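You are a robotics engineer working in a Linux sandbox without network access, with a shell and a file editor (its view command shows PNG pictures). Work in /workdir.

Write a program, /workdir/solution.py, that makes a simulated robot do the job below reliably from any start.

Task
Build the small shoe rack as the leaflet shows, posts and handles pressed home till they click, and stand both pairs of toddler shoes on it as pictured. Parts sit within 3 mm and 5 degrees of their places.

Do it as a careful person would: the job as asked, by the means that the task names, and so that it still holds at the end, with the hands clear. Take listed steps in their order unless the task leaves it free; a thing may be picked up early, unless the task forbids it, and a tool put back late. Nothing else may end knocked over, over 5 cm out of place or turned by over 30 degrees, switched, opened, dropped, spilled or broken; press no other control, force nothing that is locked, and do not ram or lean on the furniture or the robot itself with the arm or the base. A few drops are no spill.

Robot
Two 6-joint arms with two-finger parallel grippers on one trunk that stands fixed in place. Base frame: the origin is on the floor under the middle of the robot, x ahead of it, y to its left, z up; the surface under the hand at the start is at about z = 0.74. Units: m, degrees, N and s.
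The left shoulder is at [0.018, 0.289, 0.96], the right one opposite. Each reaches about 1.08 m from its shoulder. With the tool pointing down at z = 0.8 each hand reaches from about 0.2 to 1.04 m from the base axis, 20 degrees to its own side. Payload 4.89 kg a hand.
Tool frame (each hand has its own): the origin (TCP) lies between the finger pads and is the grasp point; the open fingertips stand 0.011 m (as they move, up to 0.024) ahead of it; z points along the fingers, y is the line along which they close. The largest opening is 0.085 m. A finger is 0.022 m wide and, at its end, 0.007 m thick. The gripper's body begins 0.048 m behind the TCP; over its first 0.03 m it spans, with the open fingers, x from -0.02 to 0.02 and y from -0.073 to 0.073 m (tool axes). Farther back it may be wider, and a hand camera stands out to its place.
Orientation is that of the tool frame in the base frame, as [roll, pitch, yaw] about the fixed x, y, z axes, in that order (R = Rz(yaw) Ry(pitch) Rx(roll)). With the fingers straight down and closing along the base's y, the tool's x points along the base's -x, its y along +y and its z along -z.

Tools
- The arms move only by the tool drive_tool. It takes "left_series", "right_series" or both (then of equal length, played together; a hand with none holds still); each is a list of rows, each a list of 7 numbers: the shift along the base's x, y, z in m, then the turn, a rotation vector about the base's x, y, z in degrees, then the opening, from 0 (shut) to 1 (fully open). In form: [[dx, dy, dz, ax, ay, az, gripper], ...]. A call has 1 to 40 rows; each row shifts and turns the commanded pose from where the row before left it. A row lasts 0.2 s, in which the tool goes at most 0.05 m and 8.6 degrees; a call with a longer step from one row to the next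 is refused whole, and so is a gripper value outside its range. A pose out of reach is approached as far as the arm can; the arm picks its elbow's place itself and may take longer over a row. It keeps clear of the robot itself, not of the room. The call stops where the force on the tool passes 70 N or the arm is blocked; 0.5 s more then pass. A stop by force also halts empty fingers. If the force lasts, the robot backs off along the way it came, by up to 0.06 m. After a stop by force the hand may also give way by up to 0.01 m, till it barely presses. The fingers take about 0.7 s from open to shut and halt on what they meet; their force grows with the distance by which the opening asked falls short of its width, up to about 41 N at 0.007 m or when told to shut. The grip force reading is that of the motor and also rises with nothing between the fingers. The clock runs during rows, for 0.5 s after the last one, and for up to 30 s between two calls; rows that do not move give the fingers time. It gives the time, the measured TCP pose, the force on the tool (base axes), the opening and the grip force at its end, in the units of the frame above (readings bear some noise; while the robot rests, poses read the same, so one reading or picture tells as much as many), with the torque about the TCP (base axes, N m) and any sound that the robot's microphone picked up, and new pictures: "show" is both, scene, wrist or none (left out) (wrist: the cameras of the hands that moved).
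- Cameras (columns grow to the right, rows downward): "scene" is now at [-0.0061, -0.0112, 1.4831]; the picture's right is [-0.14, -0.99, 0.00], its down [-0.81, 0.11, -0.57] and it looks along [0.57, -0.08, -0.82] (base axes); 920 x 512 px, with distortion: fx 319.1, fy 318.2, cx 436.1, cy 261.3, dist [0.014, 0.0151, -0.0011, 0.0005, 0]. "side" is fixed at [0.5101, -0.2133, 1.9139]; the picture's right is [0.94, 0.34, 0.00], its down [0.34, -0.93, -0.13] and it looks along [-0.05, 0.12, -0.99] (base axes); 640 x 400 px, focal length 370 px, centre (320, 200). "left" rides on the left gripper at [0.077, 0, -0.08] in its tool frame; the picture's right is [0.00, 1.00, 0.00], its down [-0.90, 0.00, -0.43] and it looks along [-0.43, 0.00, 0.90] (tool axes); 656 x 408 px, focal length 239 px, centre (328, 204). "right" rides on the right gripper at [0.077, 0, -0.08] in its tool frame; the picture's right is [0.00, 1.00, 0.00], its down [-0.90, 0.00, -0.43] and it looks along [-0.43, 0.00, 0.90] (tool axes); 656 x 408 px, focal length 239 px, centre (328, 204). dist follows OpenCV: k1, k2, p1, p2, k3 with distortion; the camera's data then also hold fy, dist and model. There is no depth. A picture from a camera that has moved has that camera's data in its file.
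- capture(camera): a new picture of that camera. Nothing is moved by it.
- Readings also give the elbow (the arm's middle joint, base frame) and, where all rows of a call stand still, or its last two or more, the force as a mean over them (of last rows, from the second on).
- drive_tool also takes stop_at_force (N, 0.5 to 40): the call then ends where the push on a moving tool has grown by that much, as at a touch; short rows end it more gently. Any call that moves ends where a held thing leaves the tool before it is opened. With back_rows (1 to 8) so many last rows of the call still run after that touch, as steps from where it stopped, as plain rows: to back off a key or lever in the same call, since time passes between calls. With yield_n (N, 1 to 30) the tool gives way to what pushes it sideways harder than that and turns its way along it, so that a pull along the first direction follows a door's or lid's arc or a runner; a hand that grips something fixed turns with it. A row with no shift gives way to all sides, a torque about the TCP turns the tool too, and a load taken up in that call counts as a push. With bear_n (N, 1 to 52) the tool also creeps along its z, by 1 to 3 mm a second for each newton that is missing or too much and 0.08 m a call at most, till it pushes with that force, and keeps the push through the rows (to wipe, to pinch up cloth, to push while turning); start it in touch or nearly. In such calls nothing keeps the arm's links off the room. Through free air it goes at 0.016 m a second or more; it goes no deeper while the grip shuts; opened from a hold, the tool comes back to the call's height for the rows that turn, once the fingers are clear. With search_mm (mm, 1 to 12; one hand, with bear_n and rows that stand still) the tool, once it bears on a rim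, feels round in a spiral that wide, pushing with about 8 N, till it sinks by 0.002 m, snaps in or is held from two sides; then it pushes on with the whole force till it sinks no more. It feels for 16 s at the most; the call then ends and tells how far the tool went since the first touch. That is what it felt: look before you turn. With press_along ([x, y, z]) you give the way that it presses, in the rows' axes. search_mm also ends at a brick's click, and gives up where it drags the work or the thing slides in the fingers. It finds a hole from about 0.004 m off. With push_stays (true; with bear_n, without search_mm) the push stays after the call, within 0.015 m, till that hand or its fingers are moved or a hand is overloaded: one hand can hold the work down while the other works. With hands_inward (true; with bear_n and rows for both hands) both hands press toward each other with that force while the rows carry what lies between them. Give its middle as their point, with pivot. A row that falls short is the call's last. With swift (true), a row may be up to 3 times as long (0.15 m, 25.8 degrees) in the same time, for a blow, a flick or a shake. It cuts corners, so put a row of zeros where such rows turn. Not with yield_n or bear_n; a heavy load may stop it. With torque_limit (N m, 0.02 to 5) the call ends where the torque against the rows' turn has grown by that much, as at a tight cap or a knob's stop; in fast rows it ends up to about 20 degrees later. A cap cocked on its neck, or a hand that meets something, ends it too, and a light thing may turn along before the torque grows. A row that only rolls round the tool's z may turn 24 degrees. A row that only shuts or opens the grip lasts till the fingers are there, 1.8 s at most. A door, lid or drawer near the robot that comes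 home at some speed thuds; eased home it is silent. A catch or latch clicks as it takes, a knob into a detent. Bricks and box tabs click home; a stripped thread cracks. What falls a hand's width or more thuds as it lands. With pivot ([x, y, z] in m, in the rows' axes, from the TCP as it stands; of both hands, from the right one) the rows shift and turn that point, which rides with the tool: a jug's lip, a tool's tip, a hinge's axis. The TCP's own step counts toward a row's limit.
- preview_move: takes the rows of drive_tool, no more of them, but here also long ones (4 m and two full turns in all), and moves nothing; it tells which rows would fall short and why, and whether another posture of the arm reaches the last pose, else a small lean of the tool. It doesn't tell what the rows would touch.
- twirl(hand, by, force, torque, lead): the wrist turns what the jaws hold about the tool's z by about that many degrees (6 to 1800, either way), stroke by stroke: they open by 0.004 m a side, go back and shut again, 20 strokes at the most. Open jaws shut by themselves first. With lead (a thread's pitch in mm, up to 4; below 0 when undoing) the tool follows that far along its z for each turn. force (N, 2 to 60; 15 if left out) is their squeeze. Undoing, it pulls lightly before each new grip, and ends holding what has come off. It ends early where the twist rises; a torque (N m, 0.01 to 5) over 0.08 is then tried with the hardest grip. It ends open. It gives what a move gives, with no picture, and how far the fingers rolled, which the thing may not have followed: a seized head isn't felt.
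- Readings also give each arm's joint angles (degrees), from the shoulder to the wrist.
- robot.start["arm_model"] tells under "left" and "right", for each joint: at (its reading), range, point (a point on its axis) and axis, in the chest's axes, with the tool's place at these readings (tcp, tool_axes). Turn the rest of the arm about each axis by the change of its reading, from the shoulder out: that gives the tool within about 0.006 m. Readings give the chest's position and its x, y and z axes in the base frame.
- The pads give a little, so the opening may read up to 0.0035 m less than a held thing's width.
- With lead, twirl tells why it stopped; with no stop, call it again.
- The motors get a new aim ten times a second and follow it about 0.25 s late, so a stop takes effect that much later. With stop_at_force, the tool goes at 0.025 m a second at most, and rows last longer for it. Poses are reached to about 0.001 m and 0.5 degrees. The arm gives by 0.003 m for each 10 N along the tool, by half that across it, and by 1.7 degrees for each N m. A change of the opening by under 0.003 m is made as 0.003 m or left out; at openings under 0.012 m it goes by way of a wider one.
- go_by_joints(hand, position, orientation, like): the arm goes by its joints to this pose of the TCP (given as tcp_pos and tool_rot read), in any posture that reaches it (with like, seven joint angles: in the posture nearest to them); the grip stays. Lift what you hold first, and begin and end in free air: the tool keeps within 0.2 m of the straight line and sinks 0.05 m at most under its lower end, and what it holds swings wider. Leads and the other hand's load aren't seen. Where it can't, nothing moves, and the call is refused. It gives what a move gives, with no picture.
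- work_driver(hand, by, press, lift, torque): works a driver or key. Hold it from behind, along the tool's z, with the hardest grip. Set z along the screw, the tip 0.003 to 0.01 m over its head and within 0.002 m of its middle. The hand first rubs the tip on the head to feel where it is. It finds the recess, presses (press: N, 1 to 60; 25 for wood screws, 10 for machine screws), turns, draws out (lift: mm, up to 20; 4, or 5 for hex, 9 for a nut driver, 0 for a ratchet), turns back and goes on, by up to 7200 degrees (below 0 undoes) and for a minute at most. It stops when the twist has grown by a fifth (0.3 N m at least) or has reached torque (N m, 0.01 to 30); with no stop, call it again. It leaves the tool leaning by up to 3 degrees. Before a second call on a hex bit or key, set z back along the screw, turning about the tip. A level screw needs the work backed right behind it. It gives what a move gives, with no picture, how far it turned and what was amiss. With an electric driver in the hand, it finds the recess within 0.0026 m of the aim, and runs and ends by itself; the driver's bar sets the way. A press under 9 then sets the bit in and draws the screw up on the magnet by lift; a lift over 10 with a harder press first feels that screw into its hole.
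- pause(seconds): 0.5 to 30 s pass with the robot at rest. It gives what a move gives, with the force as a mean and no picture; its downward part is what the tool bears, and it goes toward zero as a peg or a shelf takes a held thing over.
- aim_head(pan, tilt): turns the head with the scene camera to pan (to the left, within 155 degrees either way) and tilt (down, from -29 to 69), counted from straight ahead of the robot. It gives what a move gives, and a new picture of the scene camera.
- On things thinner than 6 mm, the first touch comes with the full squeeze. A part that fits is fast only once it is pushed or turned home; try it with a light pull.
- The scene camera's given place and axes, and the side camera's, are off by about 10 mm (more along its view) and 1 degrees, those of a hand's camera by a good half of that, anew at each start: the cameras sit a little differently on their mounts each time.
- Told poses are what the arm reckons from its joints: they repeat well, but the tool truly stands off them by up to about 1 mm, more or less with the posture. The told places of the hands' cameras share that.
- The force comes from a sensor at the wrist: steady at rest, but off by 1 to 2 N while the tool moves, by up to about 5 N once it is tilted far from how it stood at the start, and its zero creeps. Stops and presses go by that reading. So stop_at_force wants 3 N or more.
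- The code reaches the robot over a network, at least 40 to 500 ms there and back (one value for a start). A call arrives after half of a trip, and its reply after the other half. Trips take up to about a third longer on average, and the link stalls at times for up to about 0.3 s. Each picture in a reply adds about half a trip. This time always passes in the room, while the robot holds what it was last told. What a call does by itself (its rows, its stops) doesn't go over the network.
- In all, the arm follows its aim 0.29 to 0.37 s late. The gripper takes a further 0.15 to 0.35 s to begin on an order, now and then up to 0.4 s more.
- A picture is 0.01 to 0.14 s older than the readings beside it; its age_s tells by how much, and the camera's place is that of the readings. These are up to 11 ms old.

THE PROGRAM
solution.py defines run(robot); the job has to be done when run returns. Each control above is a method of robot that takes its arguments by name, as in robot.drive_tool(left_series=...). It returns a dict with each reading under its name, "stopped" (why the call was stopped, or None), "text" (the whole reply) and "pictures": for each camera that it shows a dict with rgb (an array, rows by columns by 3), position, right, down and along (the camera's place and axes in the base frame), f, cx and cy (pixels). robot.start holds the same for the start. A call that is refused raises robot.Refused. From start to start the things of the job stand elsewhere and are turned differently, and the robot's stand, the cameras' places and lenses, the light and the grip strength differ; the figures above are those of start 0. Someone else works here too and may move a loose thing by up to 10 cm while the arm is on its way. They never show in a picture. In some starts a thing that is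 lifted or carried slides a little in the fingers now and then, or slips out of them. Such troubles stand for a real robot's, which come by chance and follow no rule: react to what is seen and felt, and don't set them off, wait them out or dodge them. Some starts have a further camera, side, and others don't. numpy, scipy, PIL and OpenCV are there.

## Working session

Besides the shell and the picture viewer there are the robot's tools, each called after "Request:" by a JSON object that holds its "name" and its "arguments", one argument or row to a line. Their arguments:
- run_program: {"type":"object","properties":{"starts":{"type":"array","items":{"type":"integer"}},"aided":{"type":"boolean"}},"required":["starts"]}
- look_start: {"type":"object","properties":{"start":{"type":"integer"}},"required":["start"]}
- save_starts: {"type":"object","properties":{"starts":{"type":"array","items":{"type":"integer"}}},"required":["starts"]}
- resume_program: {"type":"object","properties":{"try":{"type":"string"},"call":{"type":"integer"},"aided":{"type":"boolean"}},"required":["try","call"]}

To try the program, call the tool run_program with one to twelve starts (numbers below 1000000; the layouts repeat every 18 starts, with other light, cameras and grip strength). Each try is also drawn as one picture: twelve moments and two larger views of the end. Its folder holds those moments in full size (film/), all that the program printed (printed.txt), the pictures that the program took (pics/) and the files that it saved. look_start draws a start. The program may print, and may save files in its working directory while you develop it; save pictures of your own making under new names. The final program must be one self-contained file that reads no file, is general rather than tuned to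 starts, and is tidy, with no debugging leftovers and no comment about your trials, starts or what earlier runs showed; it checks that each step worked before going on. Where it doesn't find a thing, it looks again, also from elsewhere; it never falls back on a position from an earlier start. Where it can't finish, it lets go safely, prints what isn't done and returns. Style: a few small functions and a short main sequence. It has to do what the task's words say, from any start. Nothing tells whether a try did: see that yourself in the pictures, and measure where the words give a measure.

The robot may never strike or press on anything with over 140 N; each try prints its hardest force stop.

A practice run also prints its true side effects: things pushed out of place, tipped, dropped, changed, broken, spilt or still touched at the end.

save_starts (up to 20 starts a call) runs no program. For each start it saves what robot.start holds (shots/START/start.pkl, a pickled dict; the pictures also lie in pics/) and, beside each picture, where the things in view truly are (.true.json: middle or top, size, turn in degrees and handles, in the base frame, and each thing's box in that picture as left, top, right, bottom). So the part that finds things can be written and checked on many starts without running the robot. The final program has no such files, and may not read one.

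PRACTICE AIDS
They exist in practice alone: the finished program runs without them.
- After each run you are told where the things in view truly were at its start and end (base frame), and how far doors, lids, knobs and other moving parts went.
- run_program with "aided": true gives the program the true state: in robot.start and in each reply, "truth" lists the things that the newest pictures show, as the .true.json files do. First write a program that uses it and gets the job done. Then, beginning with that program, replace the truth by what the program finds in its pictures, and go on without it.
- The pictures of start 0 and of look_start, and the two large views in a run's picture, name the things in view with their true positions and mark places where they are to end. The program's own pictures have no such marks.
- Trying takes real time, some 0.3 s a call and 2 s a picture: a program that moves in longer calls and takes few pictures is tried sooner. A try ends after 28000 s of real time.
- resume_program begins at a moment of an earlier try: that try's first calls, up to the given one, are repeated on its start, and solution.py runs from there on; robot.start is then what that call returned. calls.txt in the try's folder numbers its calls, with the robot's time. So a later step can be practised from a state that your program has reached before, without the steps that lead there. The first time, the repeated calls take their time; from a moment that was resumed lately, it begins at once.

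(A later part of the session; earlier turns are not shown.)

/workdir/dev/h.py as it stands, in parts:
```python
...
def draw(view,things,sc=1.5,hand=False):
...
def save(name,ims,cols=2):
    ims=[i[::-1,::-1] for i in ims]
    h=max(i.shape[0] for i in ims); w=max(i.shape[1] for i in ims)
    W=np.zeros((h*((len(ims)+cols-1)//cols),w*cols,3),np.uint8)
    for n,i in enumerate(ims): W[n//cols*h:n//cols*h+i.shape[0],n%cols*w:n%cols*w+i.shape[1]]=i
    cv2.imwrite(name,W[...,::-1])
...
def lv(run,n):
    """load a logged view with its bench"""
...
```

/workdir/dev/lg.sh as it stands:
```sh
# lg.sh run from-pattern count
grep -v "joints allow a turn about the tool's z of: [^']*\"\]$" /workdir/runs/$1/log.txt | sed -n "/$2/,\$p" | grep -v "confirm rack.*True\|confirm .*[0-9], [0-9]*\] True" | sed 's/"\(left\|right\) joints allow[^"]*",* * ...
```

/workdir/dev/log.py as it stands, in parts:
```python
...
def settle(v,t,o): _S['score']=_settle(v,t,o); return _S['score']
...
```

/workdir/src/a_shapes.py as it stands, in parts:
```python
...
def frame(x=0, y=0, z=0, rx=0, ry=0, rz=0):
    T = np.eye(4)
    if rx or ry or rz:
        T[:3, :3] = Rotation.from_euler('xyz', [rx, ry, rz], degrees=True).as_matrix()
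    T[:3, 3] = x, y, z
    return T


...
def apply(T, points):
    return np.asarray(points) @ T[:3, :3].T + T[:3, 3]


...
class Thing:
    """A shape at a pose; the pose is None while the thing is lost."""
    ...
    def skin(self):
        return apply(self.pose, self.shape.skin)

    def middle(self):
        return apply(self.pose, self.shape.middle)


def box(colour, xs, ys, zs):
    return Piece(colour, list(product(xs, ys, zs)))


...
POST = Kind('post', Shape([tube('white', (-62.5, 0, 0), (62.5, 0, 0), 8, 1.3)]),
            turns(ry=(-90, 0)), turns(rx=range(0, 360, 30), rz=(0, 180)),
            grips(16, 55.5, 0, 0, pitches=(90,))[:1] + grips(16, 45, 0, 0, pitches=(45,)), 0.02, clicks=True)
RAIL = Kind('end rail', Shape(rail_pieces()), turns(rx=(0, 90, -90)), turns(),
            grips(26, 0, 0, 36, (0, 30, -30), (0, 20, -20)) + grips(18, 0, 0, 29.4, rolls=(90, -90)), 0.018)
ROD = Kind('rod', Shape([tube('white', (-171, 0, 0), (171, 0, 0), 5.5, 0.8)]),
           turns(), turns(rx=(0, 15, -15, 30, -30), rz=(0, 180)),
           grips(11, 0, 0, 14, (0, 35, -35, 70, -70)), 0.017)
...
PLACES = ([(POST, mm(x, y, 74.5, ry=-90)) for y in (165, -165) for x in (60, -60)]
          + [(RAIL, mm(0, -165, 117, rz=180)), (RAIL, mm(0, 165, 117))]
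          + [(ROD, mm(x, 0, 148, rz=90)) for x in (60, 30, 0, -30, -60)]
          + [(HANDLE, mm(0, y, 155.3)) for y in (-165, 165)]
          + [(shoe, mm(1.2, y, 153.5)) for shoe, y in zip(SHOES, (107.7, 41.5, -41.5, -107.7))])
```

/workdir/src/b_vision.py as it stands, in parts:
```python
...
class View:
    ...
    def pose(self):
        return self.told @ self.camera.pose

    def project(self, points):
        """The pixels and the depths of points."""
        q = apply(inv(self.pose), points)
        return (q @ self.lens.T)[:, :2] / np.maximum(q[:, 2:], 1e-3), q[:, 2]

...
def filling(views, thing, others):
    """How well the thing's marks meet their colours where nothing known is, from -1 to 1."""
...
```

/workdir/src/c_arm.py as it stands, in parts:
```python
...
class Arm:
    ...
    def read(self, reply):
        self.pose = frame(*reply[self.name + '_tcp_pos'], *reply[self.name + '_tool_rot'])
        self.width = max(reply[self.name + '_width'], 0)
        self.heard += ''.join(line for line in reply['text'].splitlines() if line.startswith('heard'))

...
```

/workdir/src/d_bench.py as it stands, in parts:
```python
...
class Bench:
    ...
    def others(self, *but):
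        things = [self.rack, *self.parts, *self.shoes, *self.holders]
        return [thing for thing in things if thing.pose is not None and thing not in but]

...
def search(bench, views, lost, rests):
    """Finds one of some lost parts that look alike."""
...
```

```bash
cd /workdir && cat > /tmp/a.py <<'E'
exec(open('/workdir/dev/h.py').read())
ims=[]
for run,n in (('012_start8',47),('012_start8',59)):
    v,b=lv(run,n)
    t=Thing(ROD.shape,b.rack.pose@PLACES[6][1],ROD)
    b.parts=[p for p in b.parts if p.kind is not ROD or norm(p.middle()-t.middle())>0.02]
    im=draw(v,[t,b.rack],3)
    raw=cv2.resize(v.rgb.astype(np.uint8),None,fx=3,fy=3,interpolation=cv2.INTER_CUBIC)
    u=(v.project(t.skin())[0]*3); (a,c),(d,e)=u.min(0).astype(int)-50,u.max(0).astype(int)+50
    ims+= [raw[c-60:e+60,a:d],im[c-60:e+60,a:d]]
save('/workdir/v/a.png',ims,1)
E
python3 /tmp/a.py
```

```text
(no output)
```

View /workdir/v/a.png

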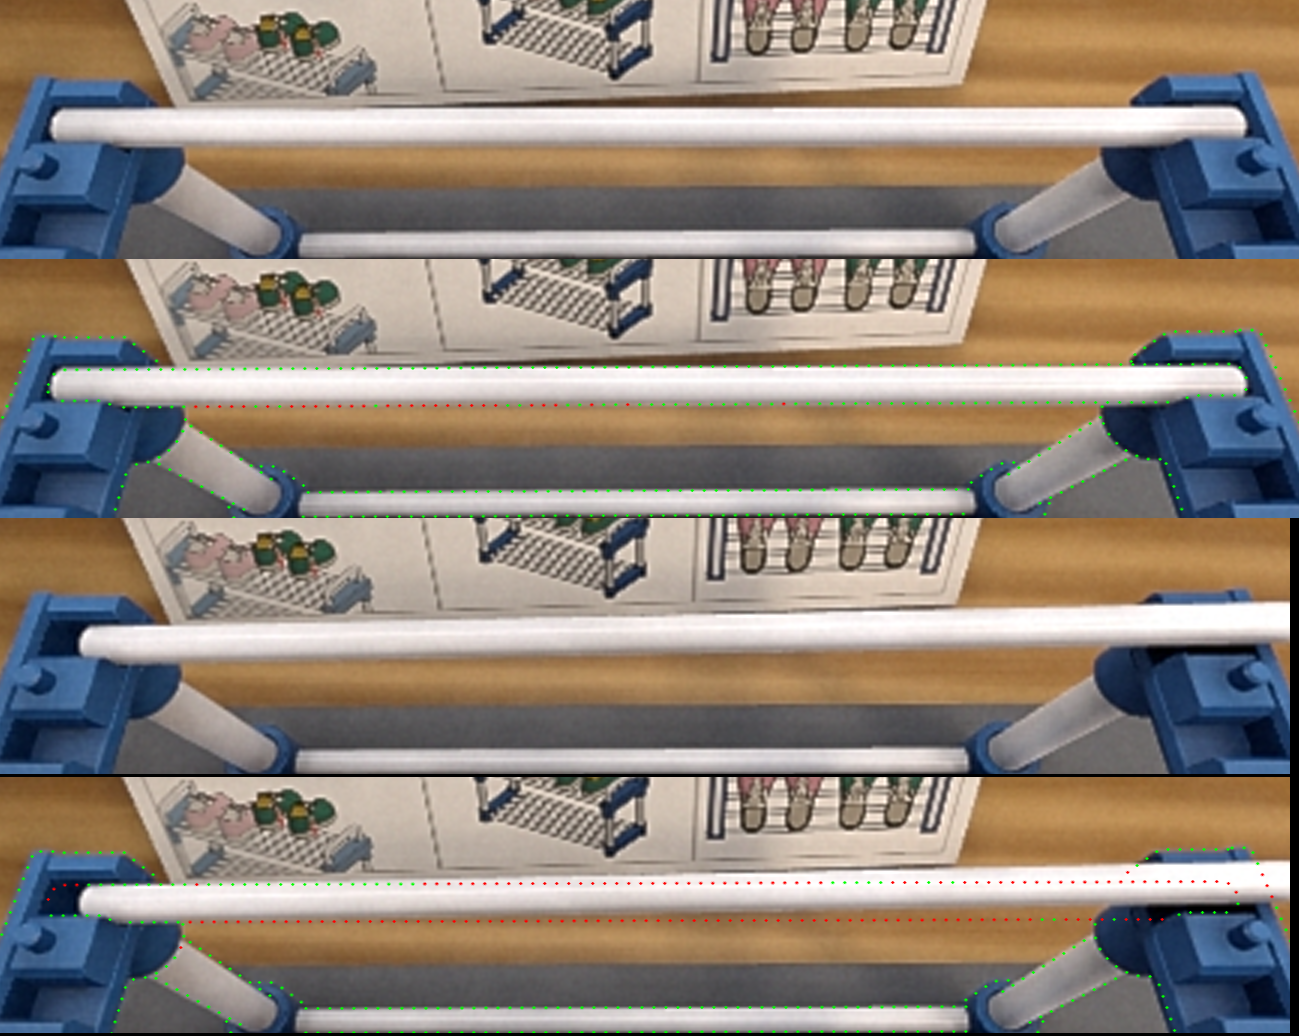

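```bash
cd /workdir && cat > /tmp/b.py <<'E'
import re,glob
for f in sorted(glob.glob('runs/012*/log.txt')):
    L=open(f).read().splitlines(); out=[]
    for i,l in enumerate(L):
        if 'MOVE rod' in l:
            m=re.search(r'\[\s*(-?[\d.]+)\s+(-?[\d.]+)\s+(-?[\d.]+)\s*\]',l[12:])
            if float(m[3])>30: continue
            blk=[]
            for k in L[i+1:]:
                if 'MOVE' in k: break
                blk.append(k)
            gap=[re.search(r'gap (\S+)',k)[1] for k in blk if 'lower' in k]
            ip=[k.split('in_place')[1].split()[0][0] for k in blk if 'in_place' in k]
            tr=[k.split('tilt')[-1] for k in blk if 'confirm rod' in k][-1:]
            out.append(f"{','.join(gap)}{''.join(ip)}")
    print(f[5:16],out)
E
python3 /tmp/b.py; for s in 0 2 3 4 5 7 13 15 16; do echo == $s; grep -E "lower|seat |MOVE" runs/012_start$s/log.txt | awk '/MOVE/{printf "\n%s ",$4} /lower/{printf "%s:%s ",$4,$6} /seat/{printf "%s ",$4}' | grep -E "^(post|end|handle)" | tr '\n' '|'; echo; done
```

```text
012_start0/ ['0.5T', '', '0.6F', '0.9T', '1.3T', '0.7T']
012_start1/ ['0.1F', '0.5F']
012_start12 ['0.2F']
012_start13 ['0.7T', '1.7T', '1.5T', '1.0T', '1.9T']
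012_start15 ['0.4T', '0.5T', '1.0T', '0.9T', '1.0T']
012_start16 ['0.4F', '0.1T', '0.9T', '0.6T', '0.8T']
012_start2/ []
012_start3/ []
012_start4/ ['-0.6F']
012_start5/ ['0.2F', '']
012_start7/ ['', '0.3T', '-0.1F']
012_start8/ ['-0.0F', '0.1T', '1.3T', '-0.0T', '0.0T']
== 0
post 4:1.7 True |post 4:1.2 True |post 4:1.5 True |post 4:1.6 True |end 4:-0.8 True |end 4:16.4 15:-0.9 True |handle 3:3.6 |handle 4:6.1 15:1.4 True |handle 3:1.8 |handle 4:7.8 15:7.7 True |
== 2
post 4:2.1 True |post 4:1.1 True |post 4:1.8 True |post 4:1.5 True |end 4:19.1 15:15.5 True |end |end |end |end |end |end |end |end |
== 3
post 4:20.2 15:1.6 True |post |post 4:21.9 15:21.9 False 4:21.0 15:20.7 False 4:18.8 15:-0.5 True |post 4:1.3 True |
== 4
post 4:1.7 True |post 4:20.2 15:0.2 True |post 4:1.5 True |post 4:0.6 True |end 4:-0.3 True |end 4:17.3 15:-0.2 True |
== 5
post 4:19.7 15:1.5 True |post 4:20.0 15:1.2 True |post 4:1.8 True |post 4:1.4 True |end 4:17.0 15:-1.1 True |end 4:17.2 15:-0.8 True |
== 7
post 4:2.4 True |post 4:20.6 15:1.7 True |post 4:19.8 15:1.8 True |post 4:1.4 True |end |end 4:16.0 15:15.5 True |end 4:-0.4 True |
== 13
post 4:1.5 True |post 4:19.8 15:0.0 True |post 4:20.2 15:0.8 True |post 4:1.3 True |end 4:16.1 15:-1.4 True |end 4:17.0 15:-0.8 True |handle 4:0.6 True |handle 4:7.0 15:6.5 True |
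== 15
post 4:1.8 True |post 4:21.6 15:21.5 True |post 4:1.6 True |post 4:22.4 15:3.0 True |end 4:17.9 15:-0.3 True |end |end 3:4.0 |end 4:-0.5 True |handle 4:2.0 True |handle 4:7.0 15:1.6 True |
== 16
post 4:1.5 True |post 4:1.5 True |post 4:1.8 True |post 4:1.2 True |end 4:18.5 15:0.4 True |end 4:19.6 15:19.9 True |handle 4:7.2 15:6.9 True |handle 4:6.7 15:1.3 True |
```

```bash
cd /workdir && for s in 0 1 2 4 5 7 8 12 13 15 16; do echo == $s; grep -E "lower|seat |MOVE|inhand|confirm rack|search_mm|went|!" runs/012_start$s/log.txt | awk '/MOVE/{k=$4; if(k=="end"||k=="handle")printf "\n%s %s %s ",$4,$5,$6} (k=="end"||k=="handle")&&/inhand|lower|seat|!/{ $1="";$2=""; printf "%s;",$0}' | sed 's/  */ /g; s/tilt [0-9\/]*//; s/inhand [0-9]*//' | cut -c1-330; echo; done
```

```text
== 0

end rail right ! ["right joints allow a turn about the tool's z of: [330.0, -20.0]"]; ! ["right joints allow a turn about the tool's z of: [330.0, -20.0]"]; ! ["right joints allow a turn about the tool's z of: [330.0, -20.0]"]; ! ["right joints allow a turn about the tool's z of: [330.0, -20.0]"]; ! ["right joints allow a turn a
end rail right ! ["right joints allow a turn about the tool's z of: [310.0, -30.0]"]; ! ["right joints allow a turn about the tool's z of: [310.0, -30.0]"]; ! ["right joints allow a turn about the tool's z of: [310.0, -30.0]"]; ! ["right joints allow a turn about the tool's z of: [310.0, -30.0]"]; ! ["right joints allow a turn a
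handle right 5.6 ! ["right joints allow a turn about the tool's z of: [170.0, -170.0]"]; ! ["right joints allow a turn about the tool's z of: [160.0, -180.0]"]; ! ["right joints allow a turn about the tool's z of: [160.0, -180.0]"]; ! ["right joints allow a turn about the tool's z of: [160.0, -180.0]"]; ! ["right joints allow a 
handle right 0.4 ! ["right joints allow a turn about the tool's z of: [170.0, -170.0]"]; ! ["right joints allow a turn about the tool's z of: [170.0, -170.0]"]; ! ["right joints allow a turn about the tool's z of: [170.0, -170.0]"]; ! ["right joints allow a turn about the tool's z of: [170.0, -170.0]"]; ! ["right joints allow a 
handle right 4.5 ! ["right joints allow a turn about the tool's z of: [150.0, -190.0]"]; ! ["right joints allow a turn about the tool's z of: [160.0, -180.0]"]; ! ["right joints allow a turn about the tool's z of: [160.0, -190.0]"]; ! ["right joints allow a turn about the tool's z of: [160.0, -190.0]"]; ! ["right joints allow a 
handle right 0.3 ! ["right joints allow a turn about the tool's z of: [210.0, -140.0]"]; ! ["right joints allow a turn about the tool's z of: [200.0, -140.0]"]; ! ["right joints allow a turn about the tool's z of: [200.0, -140.0]"]; ! ["right joints allow a turn about the tool's z of: [200.0, -140.0]"]; ! ["right joints allow a 

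== 1

end rail right ! ["left joints allow a turn about the tool's z of: [150.0, -190.0]"]; ! ["right joints allow a turn about the tool's z of: [130.0, -210.0]"]; ! ["right joints allow a turn about the tool's z of: [130.0, -210.0]"]; ! ["right joints allow a turn about the tool's z of: [130.0, -210.0]"]; ! ["right joints allow a tur
end rail left ! ["right joints allow a turn about the tool's z of: [230.0, -110.0]"]; ! ["left joints allow a turn about the tool's z of: [190.0, -160.0]"]; ! ["left joints allow a turn about the tool's z of: [190.0, -160.0]"]; ! ["left joints allow a turn about the tool's z of: [190.0, -160.0]"]; ! ["left joints allow a turn ab
end rail left ! ["right joints allow a turn about the tool's z of: [230.0, -110.0]"]; ! ["left joints allow a turn about the tool's z of: [10.0, -330.0]"]; ! ["left joints allow a turn about the tool's z of: [10.0, -330.0]"]; ! ["left joints allow a turn about the tool's z of: [10.0, -330.0]"]; ! ["left joints allow a turn about

== 2

end rail right ! ["right joints allow a turn about the tool's z of: [130.0, -210.0]"]; ! ["right joints allow a turn about the tool's z of: [130.0, -210.0]"]; ! ["right joints allow a turn about the tool's z of: [130.0, -210.0]"]; ! ["right joints allow a turn about the tool's z of: [130.0, -210.0]"]; ! ["right joints allow a tu
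end rail right ! ["right joints allow a turn about the tool's z of: [120.0, -220.0]"]; ! ["right joints allow a turn about the tool's z of: [130.0, -220.0]"]; ! ["right joints allow a turn about the tool's z of: [130.0, -220.0]"]; ! ["right joints allow a turn about the tool's z of: [130.0, -220.0]"]; ! ["right joints allow a tu
end rail left ! ["left joints allow a turn about the tool's z of: [20.0, -320.0]"]; ! ["left joints allow a turn about the tool's z of: [20.0, -320.0]"]; ! ["left joints allow a turn about the tool's z of: [20.0, -320.0]"]; ! ["left joints allow a turn about the tool's z of: [20.0, -320.0]"]; ! ["left joints allow a turn about t
end rail left ! ["right joints allow a turn about the tool's z of: [230.0, -110.0]"]; ! ["left joints allow a turn about the tool's z of: [20.0, -320.0]"]; ! ["left joints allow a turn about the tool's z of: [20.0, -320.0]"]; ! ["left joints allow a turn about the tool's z of: [20.0, -320.0]"]; ! ["left joints allow a turn about
end rail left ! ["right joints allow a turn about the tool's z of: [230.0, -110.0]"]; ! ["left joints allow a turn about the tool's z of: [20.0, -320.0]"]; ! ["left joints allow a turn about the tool's z of: [20.0, -320.0]"]; ! ["left joints allow a turn about the tool's z of: [20.0, -320.0]"]; ! ["left joints allow a turn about
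end rail left ! ["right joints allow a turn about the tool's z of: [230.0, -110.0]"]; ! ["left joints allow a turn about the tool's z of: [20.0, -320.0]"]; ! ["left joints allow a turn about the tool's z of: [20.0, -320.0]"]; ! ["left joints allow a turn about the tool's z of: [20.0, -320.0]"]; ! ["left joints allow a turn about
end rail left ! ["right joints allow a turn about the tool's z of: [230.0, -110.0]"]; ! ["left joints allow a turn about the tool's z of: [20.0, -320.0]"]; ! ["left joints allow a turn about the tool's z of: [20.0, -320.0]"]; ! ["left joints allow a turn about the tool's z of: [20.0, -320.0]"]; ! ["left joints allow a turn about
end rail left ! ["right joints allow a turn about the tool's z of: [230.0, -110.0]"]; ! ["left joints allow a turn about the tool's z of: [20.0, -320.0]"]; ! ["left joints allow a turn about the tool's z of: [20.0, -320.0]"]; ! ["left joints allow a turn about the tool's z of: [20.0, -320.0]"]; ! ["left joints allow a turn about
end rail left ! ["right joints allow a turn about the tool's z of: [230.0, -110.0]"]; ! ["left joints allow a turn about the tool's z of: [20.0, -320.0]"]; ! ["left joints allow a turn about the tool's z of: [20.0, -320.0]"]; ! ["left joints allow a turn about the tool's z of: [20.0, -320.0]"]; ! ["left joints allow a turn about

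== 4

end rail left ! ["left joints allow a turn about the tool's z of: [210.0, -130.0]"]; ! ["left joints allow a turn about the tool's z of: [210.0, -140.0]"]; ! ["left joints allow a turn about the tool's z of: [210.0, -130.0]"]; ! ["left joints allow a turn about the tool's z of: [210.0, -130.0]"]; ! ["left joints allow a turn abo
end rail right ! ["left joints allow a turn about the tool's z of: [140.0, -200.0]"]; ! ["right joints allow a turn about the tool's z of: [110.0, -230.0]"]; ! ["right joints allow a turn about the tool's z of: [110.0, -230.0]"]; ! ["right joints allow a turn about the tool's z of: [110.0, -230.0]"]; ! ["right joints allow a tur

== 5

end rail right ! ["right joints allow a turn about the tool's z of: [130.0, -210.0]"]; ! ["right joints allow a turn about the tool's z of: [130.0, -210.0]"]; ! ["right joints allow a turn about the tool's z of: [130.0, -210.0]"]; ! ["right joints allow a turn about the tool's z of: [130.0, -210.0]"]; ! ["right joints allow a tu
end rail left ! ["right joints allow a turn about the tool's z of: [230.0, -110.0]"]; ! ["left joints allow a turn about the tool's z of: [0.0, -340.0]"]; ! ["left joints allow a turn about the tool's z of: [0.0, -340.0]"]; ! ["left joints allow a turn about the tool's z of: [0.0, -340.0]"]; ! ["left joints allow a turn about th

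== 7

end rail right ! ["right joints allow a turn about the tool's z of: [130.0, -220.0]"]; ! ["right joints allow a turn about the tool's z of: [130.0, -220.0]"]; ! ["right joints allow a turn about the tool's z of: [130.0, -220.0]"]; ! ["right joints allow a turn about the tool's z of: [130.0, -220.0]"]; ! ["right joints allow a tu
end rail left ! ["left joints allow a turn about the tool's z of: [210.0, -130.0]"]; ! ["left joints allow a turn about the tool's z of: [210.0, -130.0]"]; ! ["left joints allow a turn about the tool's z of: [210.0, -130.0]"]; ! ["left joints allow a turn about the tool's z of: [210.0, -130.0]"]; ! ["left joints allow a turn abo
end rail left ! ["left joints allow a turn about the tool's z of: [200.0, -140.0]"]; ! ["left joints allow a turn about the tool's z of: [200.0, -140.0]"]; ! ["left joints allow a turn about the tool's z of: [200.0, -140.0]"]; ! ["left joints allow a turn about the tool's z of: [200.0, -140.0]"]; ! ["left joints allow a turn abo

== 8

end rail right ! ["right joints allow a turn about the tool's z of: [130.0, -210.0]"]; ! ["right joints allow a turn about the tool's z of: [130.0, -210.0]"]; ! ["right joints allow a turn about the tool's z of: [130.0, -210.0]"]; ! ["right joints allow a turn about the tool's z of: [130.0, -210.0]"]; ! ["right joints allow a tu
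end rail left ! ["right joints allow a turn about the tool's z of: [230.0, -110.0]"]; ! ["left joints allow a turn about the tool's z of: [200.0, -140.0]"]; ! ["left joints allow a turn about the tool's z of: [200.0, -140.0]"]; ! ["left joints allow a turn about the tool's z of: [200.0, -140.0]"]; ! ["left joints allow a turn ab
end rail left ! ["right joints allow a turn about the tool's z of: [230.0, -110.0]"]; ! ["left joints allow a turn about the tool's z of: [200.0, -140.0]"]; ! ["left joints allow a turn about the tool's z of: [200.0, -140.0]"]; ! ["left joints allow a turn about the tool's z of: [200.0, -140.0]"]; ! ["left joints allow a turn ab
handle right 0.0 ! ["right joints allow a turn about the tool's z of: [150.0, -190.0]"]; ! ["right joints allow a turn about the tool's z of: [150.0, -190.0]"]; ! ["right joints allow a turn about the tool's z of: [150.0, -190.0]"]; ! ["right joints allow a turn about the tool's z of: [150.0, -190.0]"]; ! ["right joints allow a 
handle right 0.0 ! ["right joints allow a turn about the tool's z of: [160.0, -180.0]"]; ! ["right joints allow a turn about the tool's z of: [160.0, -180.0]"]; ! ["right joints allow a turn about the tool's z of: [160.0, -180.0]"]; ! ["right joints allow a turn about the tool's z of: [160.0, -180.0]"]; ! ["right joints allow a 
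handle right 0.0 ! ["right joints allow a turn about the tool's z of: [160.0, -180.0]"]; ! ["right joints allow a turn about the tool's z of: [160.0, -180.0]"]; ! ["right joints allow a turn about the tool's z of: [160.0, -180.0]"]; ! ["right joints allow a turn about the tool's z of: [160.0, -180.0]"]; ! ["right joints allow a 
handle right 0.0 ! ["right joints allow a turn about the tool's z of: [160.0, -190.0]"]; ! ["right joints allow a turn about the tool's z of: [160.0, -180.0]"]; ! ["right joints allow a turn about the tool's z of: [160.0, -180.0]"]; ! ["right joints allow a turn about the tool's z of: [160.0, -180.0]"]; ! ["right joints allow a 
handle right 0.0 ! ["right joints allow a turn about the tool's z of: [160.0, -190.0]"]; ! ["right joints allow a turn about the tool's z of: [160.0, -180.0]"]; ! ["right joints allow a turn about the tool's z of: [160.0, -180.0]"]; ! ["right joints allow a turn about the tool's z of: [160.0, -180.0]"]; ! ["right joints allow a 
handle right 0.0 ! ["right joints allow a turn about the tool's z of: [160.0, -180.0]"]; ! ["right joints allow a turn about the tool's z of: [160.0, -180.0]"]; ! ["right joints allow a turn about the tool's z of: [160.0, -180.0]"]; ! ["right joints allow a turn about the tool's z of: [160.0, -180.0]"]; ! ["right joints allow a 
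handle right 0.0 ! ["right joints allow a turn about the tool's z of: [160.0, -190.0]"]; ! ["right joints allow a turn about the tool's z of: [160.0, -180.0]"]; ! ["right joints allow a turn about the tool's z of: [160.0, -190.0]"]; ! ["right joints allow a turn about the tool's z of: [160.0, -190.0]"]; ! ["right joints allow a 
handle right 0.0 ! ["right joints allow a turn about the tool's z of: [160.0, -180.0]"]; ! ["right joints allow a turn about the tool's z of: [160.0, -180.0]"]; ! ["right joints allow a turn about the tool's z of: [160.0, -180.0]"]; ! ["right joints allow a turn about the tool's z of: [160.0, -180.0]"]; ! ["right joints allow a 

== 12

end rail right ! ["right joints allow a turn about the tool's z of: [140.0, -200.0]"]; ! ["right joints allow a turn about the tool's z of: [150.0, -200.0]"]; ! ["right joints allow a turn about the tool's z of: [150.0, -200.0]"]; ! ["right joints allow a turn about the tool's z of: [150.0, -200.0]"]; ! ["right joints allow a tu
end rail right ! ["right joints allow a turn about the tool's z of: [120.0, -220.0]"]; ! ["right joints allow a turn about the tool's z of: [120.0, -220.0]"]; ! ["right joints allow a turn about the tool's z of: [120.0, -220.0]"]; ! ["right joints allow a turn about the tool's z of: [120.0, -220.0]"]; ! ["right joints allow a tu

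== 13

end rail right ! ["right joints allow a turn about the tool's z of: [320.0, -20.0]"]; ! ["right joints allow a turn about the tool's z of: [320.0, -30.0]"]; ! ["right joints allow a turn about the tool's z of: [320.0, -30.0]"]; ! ["right joints allow a turn about the tool's z of: [320.0, -30.0]"]; ! ["right joints allow a turn a
end rail right ! ["right joints allow a turn about the tool's z of: [120.0, -220.0]"]; ! ["right joints allow a turn about the tool's z of: [120.0, -220.0]"]; ! ["right joints allow a turn about the tool's z of: [120.0, -220.0]"]; ! ["right joints allow a turn about the tool's z of: [120.0, -220.0]"]; ! ["right joints allow a tu
handle right 0.0 ! ["right joints allow a turn about the tool's z of: [170.0, -170.0]"]; ! ["right joints allow a turn about the tool's z of: [170.0, -170.0]"]; ! ["right joints allow a turn about the tool's z of: [170.0, -170.0]"]; ! ["right joints allow a turn about the tool's z of: [170.0, -170.0]"]; ! ["right joints allow a 
handle right 0.0 ! ["right joints allow a turn about the tool's z of: [160.0, -190.0]"]; ! ["right joints allow a turn about the tool's z of: [160.0, -190.0]"]; ! ["right joints allow a turn about the tool's z of: [160.0, -180.0]"]; ! ["right joints allow a turn about the tool's z of: [160.0, -180.0]"]; ! ["right joints allow a 

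== 15

end rail right ! ["right joints allow a turn about the tool's z of: [130.0, -210.0]"]; ! ["right joints allow a turn about the tool's z of: [130.0, -210.0]"]; ! ["right joints allow a turn about the tool's z of: [130.0, -210.0]"]; ! ["right joints allow a turn about the tool's z of: [130.0, -210.0]"]; ! ["right joints allow a tu
end rail right ! ["right joints allow a turn about the tool's z of: [130.0, -210.0]"]; ! ["right joints allow a turn about the tool's z of: [130.0, -210.0]"]; ! ["right joints allow a turn about the tool's z of: [130.0, -210.0]"]; ! ["right joints allow a turn about the tool's z of: [130.0, -210.0]"]; ! ["right joints allow a tu
end rail left ! ["left joints allow a turn about the tool's z of: [180.0, -160.0]"]; ! ["left joints allow a turn about the tool's z of: [180.0, -160.0]"]; ! ["left joints allow a turn about the tool's z of: [180.0, -160.0]"]; ! ["left joints allow a turn about the tool's z of: [180.0, -160.0]"]; ! ["left joints allow a turn abo
end rail left ! ["left joints allow a turn about the tool's z of: [0.0, -340.0]"]; ! ["left joints allow a turn about the tool's z of: [0.0, -340.0]"]; ! ["left joints allow a turn about the tool's z of: [0.0, -340.0]"]; ! ["left joints allow a turn about the tool's z of: [0.0, -340.0]"]; ! ["left joints allow a turn about the t
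handle right 0.0 ! ["right joints allow a turn about the tool's z of: [160.0, -190.0]"]; ! ["right joints allow a turn about the tool's z of: [160.0, -190.0]"]; ! ["right joints allow a turn about the tool's z of: [160.0, -190.0]"]; ! ["right joints allow a turn about the tool's z of: [160.0, -190.0]"]; ! ["right joints allow a 
handle left 0.3 ! ["right joints allow a turn about the tool's z of: [230.0, -110.0]"]; ! ["left joints allow a turn about the tool's z of: [210.0, -140.0]"]; ! ["left joints allow a turn about the tool's z of: [210.0, -140.0]"]; ! ["left joints allow a turn about the tool's z of: [210.0, -140.0]"]; ! ["left joints allow a turn 

== 16

end rail right ! ["right joints allow a turn about the tool's z of: [310.0, -30.0]"]; ! ["right joints allow a turn about the tool's z of: [310.0, -30.0]"]; ! ["right joints allow a turn about the tool's z of: [310.0, -30.0]"]; ! ["right joints allow a turn about the tool's z of: [310.0, -30.0]"]; ! ["right joints allow a turn a
end rail right ! ["right joints allow a turn about the tool's z of: [130.0, -220.0]"]; ! ["right joints allow a turn about the tool's z of: [130.0, -210.0]"]; ! ["right joints allow a turn about the tool's z of: [130.0, -210.0]"]; ! ["right joints allow a turn about the tool's z of: [130.0, -210.0]"]; ! ["right joints allow a tu
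handle right 0.0 ! ["right joints allow a turn about the tool's z of: [150.0, -190.0]"]; ! ["right joints allow a turn about the tool's z of: [150.0, -190.0]"]; ! ["right joints allow a turn about the tool's z of: [160.0, -190.0]"]; ! ["right joints allow a turn about the tool's z of: [160.0, -190.0]"]; ! ["right joints allow a 
handle left 0.3 ! ["right joints allow a turn about the tool's z of: [230.0, -110.0]"]; ! ["left joints allow a turn about the tool's z of: [210.0, -130.0]"]; ! ["left joints allow a turn about the tool's z of: [210.0, -130.0]"]; ! ["left joints allow a turn about the tool's z of: [210.0, -130.0]"]; ! ["left joints allow a turn 
```

```bash
cd /workdir && sed -i -E "s/\"(left|right) joints allow[^\"]*\",? ?//g; /! \[\]$/d" runs/012*/log.txt && for s in 0 1 2 4 5 7 8 12 13 15 16; do grep -E "lower|seat |MOVE|inhand|!" runs/012_start$s/log.txt | awk -v s=$s '/MOVE/{k=$4; if(k=="end")printf "\n%s %s ",s,$6} (k=="end")&&/inhand|lower|!/{ $1="";$2=""; printf "%s;",$0}' | sed 's/  */ /g; s/tilt [0-9\/]*//; s/inhand [0-9]*//; s/lower//g; s/err [^;]*//' | grep gap | cut -c1-260; done
```

```text
0 right  [-0.2 -0.2 1. ] [ 0. -0.1 0. ] 0.88 ;  4 gap -0.8 [0.5, 0.1, 1.5];
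0 right  [-0.1 -0.2 0.9] [-0. -0.2 -0.1] 0.87 ;  4 gap 16.4 [0.5, 0.1, 0.3];  15 gap -0.9 [-1.7, -4.4, 10.8];
1 right  [ 0.1 -0.6 1.1] [ 0. -0.1 0.1] 0.94 ;  4 gap -1.0 [-0.1, -0.3, 1.2];
1 left  [-1.5 0.8 1. ] [-0. 0.3 -0. ] 0.91 ;  4 gap 16.8 [-0.6, 0.6, -1.4];  15 gap -0.8 [1.5, 0.5, 12.4];
2 right  [-0.1 1.4 0.8] [ 0. -0.2 0.1] 0.93 ;  4 gap 19.1 [-0.2, 1.2, -0.1];  15 gap 15.5 [-0.8, 3.8, -1.5]; ! ['the right tool went since the first touch: [-0.0042, -0.0063, -0.0009]'];
4 left  [-0.1 -0.1 -0.1] [ 0. 0.2 -0.1] 0.96 ;  4 gap -0.3 [0.1, 0.7, 1.7];
4 right  [-0.9 -0.4 0.1] [ 0. 0. -0.1] 0.91 ;  4 gap 17.3 [0.3, -0.1, 0.3];  15 gap -0.2 [-1.3, 1.6, 10.8];
5 right  [-0.6 1.9 1. ] [0. 0.1 0.1] 0.93 ;  4 gap 17.0 [-0.6, 1.6, 0.2];  15 gap -1.1 [0.0, 4.6, 10.9];
5 left  [-0.1 0.6 0.7] [-0. 0.2 0. ] 0.93 ;  4 gap 17.2 [0.3, -1.3, 0.2];  15 gap -0.8 [-1.6, -3.2, 10.6];
7 left  [-0.1 0.6 0.8] [ 0. -0.3 -0. ] 0.89 ;  4 gap 16.0 [-0.6, 2.9, -0.6];  15 gap 15.5 [-0.5, 3.8, -1.1]; ! ['the left tool went since the first touch: [0.0004, -0.0045, -0.0006]'];
7 left  [-1.2 -0.9 0.6] [ 0. 0.2 -0.1] 0.85 ;  4 gap -0.4 [0.0, 0.4, 0.4];
8 right  [ 0. -0.5 0.7] [ 0. 0.1 -0. ] 0.94 ;  4 gap -0.7 [-0.6, 0.1, 1.3];
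8 left  [-0.7 1.2 3.6] [-0. -3.1 0.1] 0.92 ;  4 gap 0.6 [-0.1, 0.1, -1.6];
12 right  [ 0.2 -0.4 0.9] [ 0. -0.1 -0. ] 0.95 ;  4 gap -0.9 [0.7, 0.9, 0.9];
12 right  [-0. -0.8 0.1] [ 0. -0.1 -0.2] 0.93 ;  4 gap -0.0 [-0.1, 0.0, 1.7];
13 right  [-1.1 -0.6 1.2] [-0. 0.4 -0.1] 0.94 ;  4 gap 16.1 [-0.1, 0.0, -1.0];  15 gap -1.4 [1.2, -0.1, 11.4];
13 right  [-0.3 -1.6 0.7] [ 0. 0.2 -0.1] 0.92 ;  4 gap 17.0 [-0.2, -0.1, -0.8];  15 gap -0.8 [-5.0, -3.1, 11.3];
15 right  [-0.3 -0.4 4.2] [0. 0.8 0.1] 0.95 ;  4 gap 17.9 [0.1, 0.6, -0.1];  15 gap -0.3 [-0.3, 5.4, 10.0];
15 left  3 gap 4.0 [0.3, -0.2, 1.6];
15 left  [-0.7 -0.1 0.5] [-0. -0.1 0.1] 0.93 ;  4 gap -0.5 [-0.8, -0.4, 1.3];
16 right  [ 0.3 0.7 -0.4] [ 0. -0.2 0. ] 0.91 ;  4 gap 18.5 [-0.2, 1.2, -0.1];  15 gap 0.4 [-3.6, 2.3, 13.3];
16 right  [0. 0.8 0.1] [ 0. 0.1 -0.1] 0.94 ;  4 gap 19.6 [-0.1, -0.9, 1.0];  15 gap 19.9 [0.2, -0.7, 1.9]; ! ['the right tool went since the first touch: [0.0003, -0.0034, -0.0199]', 'stopped in row 3 (right hand): it sank and bears again, or is held from two 
```

```bash
cd /workdir && sh dev/lg.sh 012_start2 "MOVE end rail" 32 150 | tail -22; cat > /tmp/a.py <<'E'
exec(open('/workdir/dev/h.py').read())
ims=[]
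for run,n in (('012_start2',40),('012_start2',41)):
    v,b=lv(run,n)
    t=[p for p in b.parts if p.kind is RAIL][0]
    print(t.pose, [x for x in v.truth if 'rail' in x['name']], v.hand.pose)
    ims+= [draw(v,[t],1.2)]
save('/workdir/v/a.png',ims,2)
E
python3 /tmp/a.py
```

```text
[99 t254] in_place True [ 0.4 -1.5 -0. ] [-0. -0. 0.5]
[99 t254] MOVE end rail right 1.0 [-184.8 182.8 22.8] l0y-0 l0y178 
[101 t258] confirm end rail [32] True 0.95 err [-0.1 0.4 1.4] -0.2 tilt 0/0
[103 t260] confirm end rail [33] True 0.94 err [-0.6 0.9 1.4] -0.2 tilt 0/0
[105 t267] picked w26.0 [-0.5 -0.2 0.5]
[106 t269] ! ['stopped in row 6 (right hand): the held thing left the tool; the commanded pose is now the measured one']
[121 t294] search end rail 1 None
[121 t294] search end rail 3 ('end rail', ([-182.6, 197.6, 13. ]), -175, 90)
[121 t294] MOVE end rail left 6.0 [-182.6 197.6 13. ] l0y-175 l70y45 ('via', ([-184.8, 182.8, 0. ]))
[123 t308] confirm end rail [40] True 0.89 err [ 0.7 -1.1 1.7] 1.3 tilt 90/90
[125 t310] confirm end rail [41] True 0.93 err [ 0.3 -1.2 1.7] 1.4 tilt 90/90
[141 t343] MOVE end rail left 7.3 [-182.5 197.7 13. ] l0y-175 l70y45 ('via', ([-184.8, 182.8, 0. ]))
[144 t358] confirm end rail [48] True 0.93 err [ 0.5 -1.2 1.7] 1.2 tilt 90/90
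[146 t360] confirm end rail [49] True 0.92 err [ 0.4 -1. 1.7] 1.4 tilt 90/90
[162 t393] MOVE end rail left 8.4 [-182.6 197.8 13. ] l0y-175 l70y-45 ('via', ([-184.8, 182.8, 0. ]))
[165 t409] confirm end rail [56] True 0.93 err [ 0.4 -1.2 1.7] 1.2 tilt 90/90
[167 t411] confirm end rail [57] True 0.93 err [ 0.2 -1. 1.7] 1.4 tilt 90/90
[183 t443] MOVE end rail left 9.3 [-182.6 197.6 13. ] l0y-175 l70y45 ('via', ([-184.8, 182.8, 0. ]))
[186 t458] confirm end rail [64] True 0.92 err [ 0.4 -1.1 1.7] 1.2 tilt 90/90
[188 t460] confirm end rail [65] True 0.92 err [ 0.2 -0.9 1.7] 1.4 tilt 90/90
[204 t492] MOVE end rail left 10.4 [-182.5 197.7 13. ] l0y-175 l70y45 ('via', ([-184.8, 182.8, 0. ]))
[207 t507] confirm end rail [72] True 0.90 err [ 0.3 -1. 1.7] 1.2 tilt 90/90
[[-1.   -0.    0.09  0.4 ]
 [-0.09 -0.   -1.    0.15]
 [ 0.   -1.    0.    0.76]
 [ 0.    0.    0.    1.  ]] [{'name': 'end rail', 'centre': [0.584, -0.238, 0.89], 'size': [0.026, 0.148, 0.046], 'yaw': -91.0, 'tilt': 0, 'foot_top_z': [0.867, 0.912]}, {'name': 'end rail', 'centre': [0.405, 0.133, 0.763], 'size': [0.026, 0.148, 0.046], 'yaw': -86.0, 'tilt': 90, 'foot_top_z': [0.75, 0.776]}] [[ 1.    0.09 -0.    0.42]
 [ 0.09 -1.    0.    0.13]
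 [ 0.   -0.   -1.    0.9 ]
 [ 0.    0.    0.    1.  ]]
[[-1.   -0.    0.09  0.4 ]
 [-0.09 -0.   -1.    0.15]
 [ 0.   -1.    0.    0.76]
 [ 0.    0.    0.    1.  ]] [{'name': 'end rail', 'centre': [0.584, -0.238, 0.89], 'size': [0.026, 0.148, 0.046], 'yaw': -91.0, 'tilt': 0, 'foot_top_z': [0.867, 0.912]}, {'name': 'end rail', 'centre': [0.405, 0.133, 0.763], 'size': [0.026, 0.148, 0.046], 'yaw': -86.0, 'tilt': 90, 'foot_top_z': [0.75, 0.776]}] [[ 1.    0.09  0.    0.41]
 [ 0.09 -1.    0.    0.13]
 [ 0.   -0.   -1.    0.83]
 [ 0.    0.    0.    1.  ]]
```

View /workdir/v/a.png

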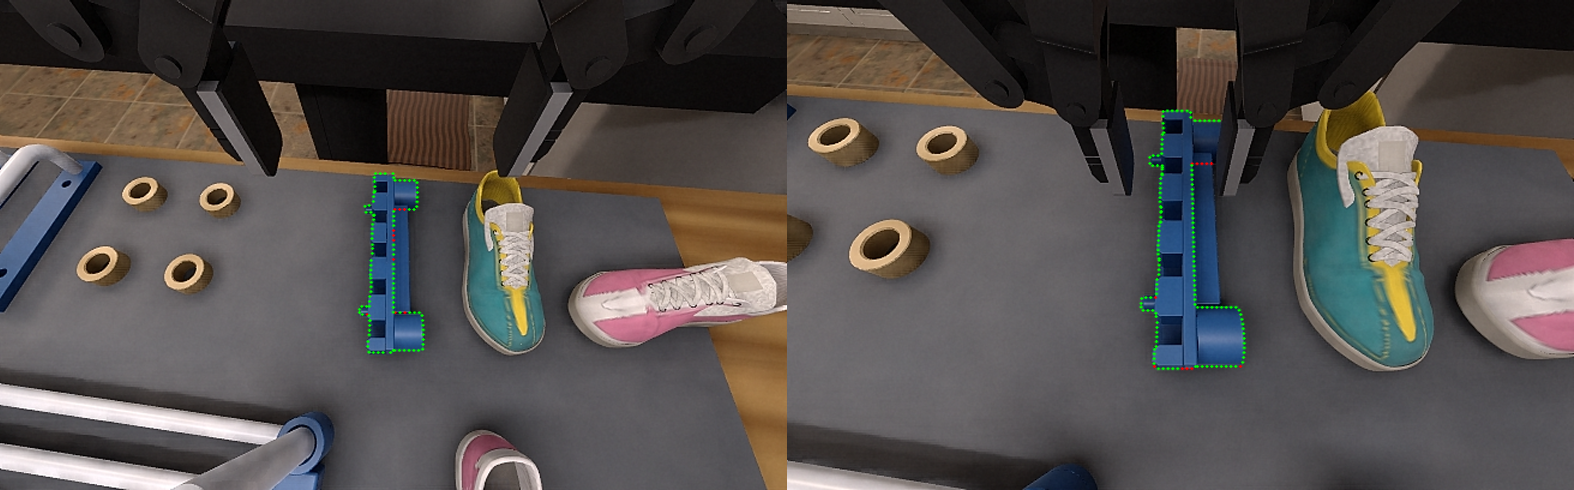

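```bash
cd /workdir && cat > /tmp/a.py <<'E'
exec(open('/workdir/dev/h.py').read())
ims=[]
def wire(v,T,pcs,sc):
    im=cv2.resize(np.clip(v.rgb*1.5,0,255).astype(np.uint8),None,fx=sc,fy=sc,interpolation=cv2.INTER_CUBIC)
    for p in pcs:
        q=(v.project(apply(T,p.corners))[0]+.5)*sc-.5
        for i in range(8):
            for j in range(i):
                if bin(i^j).count('1')==1: cv2.line(im,tuple(q[i].round().astype(int).tolist()),tuple(q[j].round().astype(int).tolist()),(255,255,0),1)
    return im
for run,n in (('012_start2',41),('012_start2',34),('012_start2',37)):
    v,b=lv(run,n)
    t=[p for p in lv(run,41)[1].parts if p.kind is RAIL][0]
    sc=4 if n==41 else 8
    im=wire(v,t.pose,[box('blue',(-47,47),(-5,5),(10,20.4))],sc)
    u=(v.project(t.middle()[None])[0][0]*sc).astype(int)
    ims+=[im[max(u[1]-400,0):u[1]+400,max(u[0]-250,0):u[0]+250]]
save('/workdir/v/a.png',ims,3)
E
python3 /tmp/a.py
```

```text
(no output)
```

View /workdir/v/a.png

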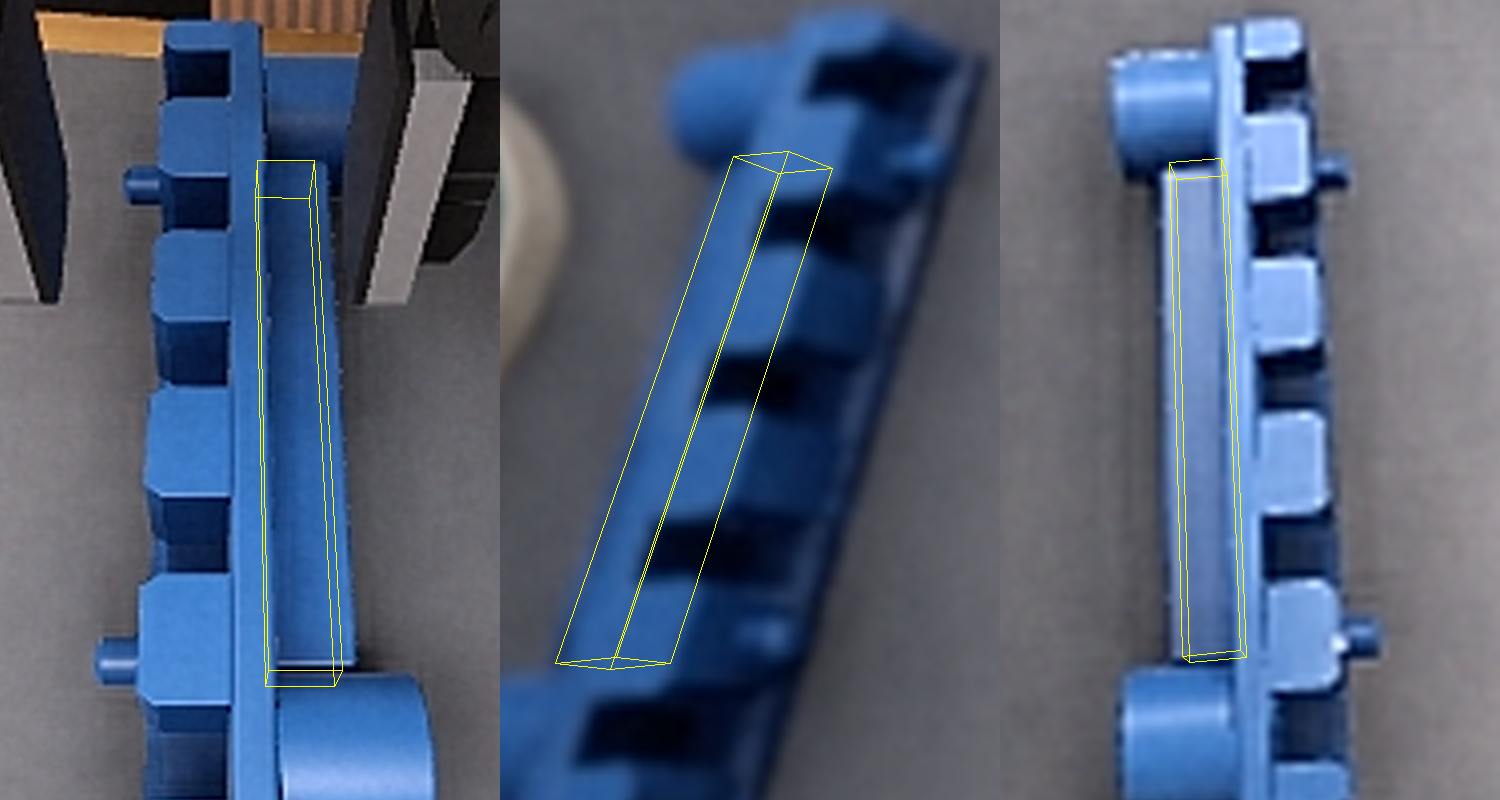

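```bash
cd /workdir && sh dev/lg.sh 012_start3 "calibrated" 60 130 | grep -v "search \(rod\|left\|end\|handle\)" | head -44; grep -H -B1 "left the tool" runs/012*/log.txt | grep -v "^--" | sed 's/runs.012_//; s/.log.txt//; s/: the held.*//' | cut -c1-80
```

```text
[20 t51] calibrated [638.1 -66. 752.2] [([-3.8, -2.4, -1.3, -1. , 0.3, 0.8]), ([-1. , 2.6, 8.1, 0.4, -0.1, 0.4])] 0.9 err [ 0.1 -1
[20 t51] wall 0.628
[33 t76] search post 1 None
[33 t76] search post 2 None
[33 t76] search post 20 None
[33 t76] MISHAP no post is to be seen
[48 t132] search post 1 None
[48 t132] search post 2 None
[48 t132] search post 20 None
[48 t132] MISHAP no post is to be seen
[63 t179] search post 1 ('post', ([-223.7, -33.8, 62.5]), -137, 90)
[63 t179] search post 1 ('post', ([-225.6, 36.3, 62.5]), 44, 90)
[63 t179] search post 1 None
[63 t179] search post 2 None
[63 t179] search post 20 None
[63 t179] MOVE post left 0.0 [-225.6 36.3 62.5] l0y-2 l0y-0 
[65 t207] confirm post [28] True 0.72 err [-0.8 -0.3 2.7] -45.7 tilt 0/0
[67 t210] confirm post [29] True 0.75 err [-1.3 -0.1 2.7] -38.9 tilt 0/0
[69 t215] picked w16.1 [ 0.1 -0. 0.8]
[71 t220] inhand 30 [-0.4 0.2 -0.4] [0. 0.1 0. ] 0.71 err [-0.4 0.2 2.2] 21.9 tilt 0/0
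[72 t222] lower 4 gap 20.2 [-0.1, -0.3, -0.8]
[73 t225] lower 15 gap 1.6 [-0.3, -0.3, 2.1]
[74 t227] ! ['heard: snap']
[74 t227] seat True heard: snap [-5.5, 2.3, 26.7]
[76 t231] MOVE post left 0.0 [-223.7 -33.8 62.5] l0y1 l0y-0 
[78 t235] confirm post [31] True 0.78 err [-2.5 -0.7 2.6] -84.2 tilt 2/0
[80 t238] confirm post [32] True 0.82 err [-3. -0.2 2.6] -84.7 tilt 2/0
[82 t243] picked w16.1 [-1.5 0.2 0.7]
[83 t247] ! ['stopped in row 15 (left hand): the held thing left the tool; the commanded pose is now the measured one']
[98 t272] search post 1 None
[98 t272] search post 2 ('post', ([-19.3, 188.9, 8. ]), 176, 0)
[98 t272] search post 2 None
[98 t272] search post 20 None
[98 t272] MISHAP no post is within grasp
[113 t320] search post 1 None
start0-[130 t329]   picked w10.7 [0.1 0.2 1.9]
start0:[131 t331]    ! ['stopped in row 5 (right hand)
start1-[77 t183]   picked w15.9 [ 0.3 -0.4 -0.3]
start1:[78 t185]    ! ['stopped in row 4 (right hand)
start2-[105 t267]   picked w26.0 [-0.5 -0.2  0.5]
start2:[106 t269]    ! ['stopped in row 6 (right hand)
start3-[82 t243]   picked w16.1 [-1.5  0.2  0.7]
start3:[83 t247]    ! ['stopped in row 15 (left hand)
start5-[240 t543]   picked w9.7 [-0.6  0.8  1. ]
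start5:[241 t544]    ! ['stopped in row 3 (right hand)
start7-[91 t237]   picked w26.0 [-0.2 -0.5  2. ]
start7:[92 t240]    ! ['heard: thud', 'stopped in row 9 (right hand)
start7-[141 t370]   picked w10.9 [ 0.4 -0.4  1. ]
start7:[142 t371]    ! ['stopped in row 4 (left hand)
```

```bash
cd /workdir && cat > /tmp/a.py <<'E'
exec(open('/workdir/dev/h.py').read())
ims=[]
vs=[lv('012_start3',n) for n in (1,10,11,12,13,14,15)]
b=lv('012_start3',16)[1]
cams={}
for v,_ in vs[1:]: cams[v.d['hand']]=v.camera
vs[0][0].camera=cams['left']
views=[v for v,_ in vs]
tr=[x for x in views[1].truth if 'post' in x['name']]
print([(x['centre'],x['tilt']) for x in tr],[p.middle() for p in b.parts if p.kind is POST and p.pose is not None])
b.holders=[]
for x in tr:
    b2=[p for p in b.others() if p.kind is not POST or norm(p.middle()-x['centre'])>0.02]
    t=Thing(POST.shape,frame(*np.add(x['centre'],(0,0,.0015)),ry=-90),POST)
    print(settle(views,t,b2),filling(views,t,b2),(t.middle()-x['centre'])*1000,[round(filling([v],t,b2),2) for v in views])
for v in (views[0],views[1],views[4],views[6]):
    ims.append(np.hstack([v.rgb,np.dstack([v.likeness['white']*127+128]*3)]).astype(np.uint8))
save('/workdir/v/a.png',ims[:3],1)
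E
python3 /tmp/a.py
```

```text
[([0.412, -0.029, 0.812], 0), ([0.484, -0.029, 0.812], 0), ([0.412, -0.101, 0.812], 0), ([0.484, -0.101, 0.812], 0)] []
0.45394736842105265 0.7973443 [-0.62  0.06  1.5 ] [np.float32(0.49), np.float32(0.56), np.float32(-0.3), np.float32(-0.02), np.float32(0.52), np.float32(-0.3), np.float32(0.37)]
0.5161290322580645 0.7608311 [ 1.  -1.   1.5] [np.float32(0.49), np.float32(0.51), np.float32(0.44), np.float32(-0.03), np.float32(0.3), np.float32(0.57), np.float32(0.37)]
0.5900621118012422 0.73166895 [1.94 0.52 1.5 ] [np.float32(0.37), np.float32(0.57), np.float32(-0.3), np.float32(0.36), np.float32(0.5), np.float32(-0.3), np.float32(-0.12)]
0.4820717131474104 0.77642983 [ 0.31 -1.6   1.5 ] [np.float32(0.42), np.float32(0.56), np.float32(0.54), np.float32(0.31), np.float32(0.39), np.float32(0.32), np.float32(-0.06)]
```

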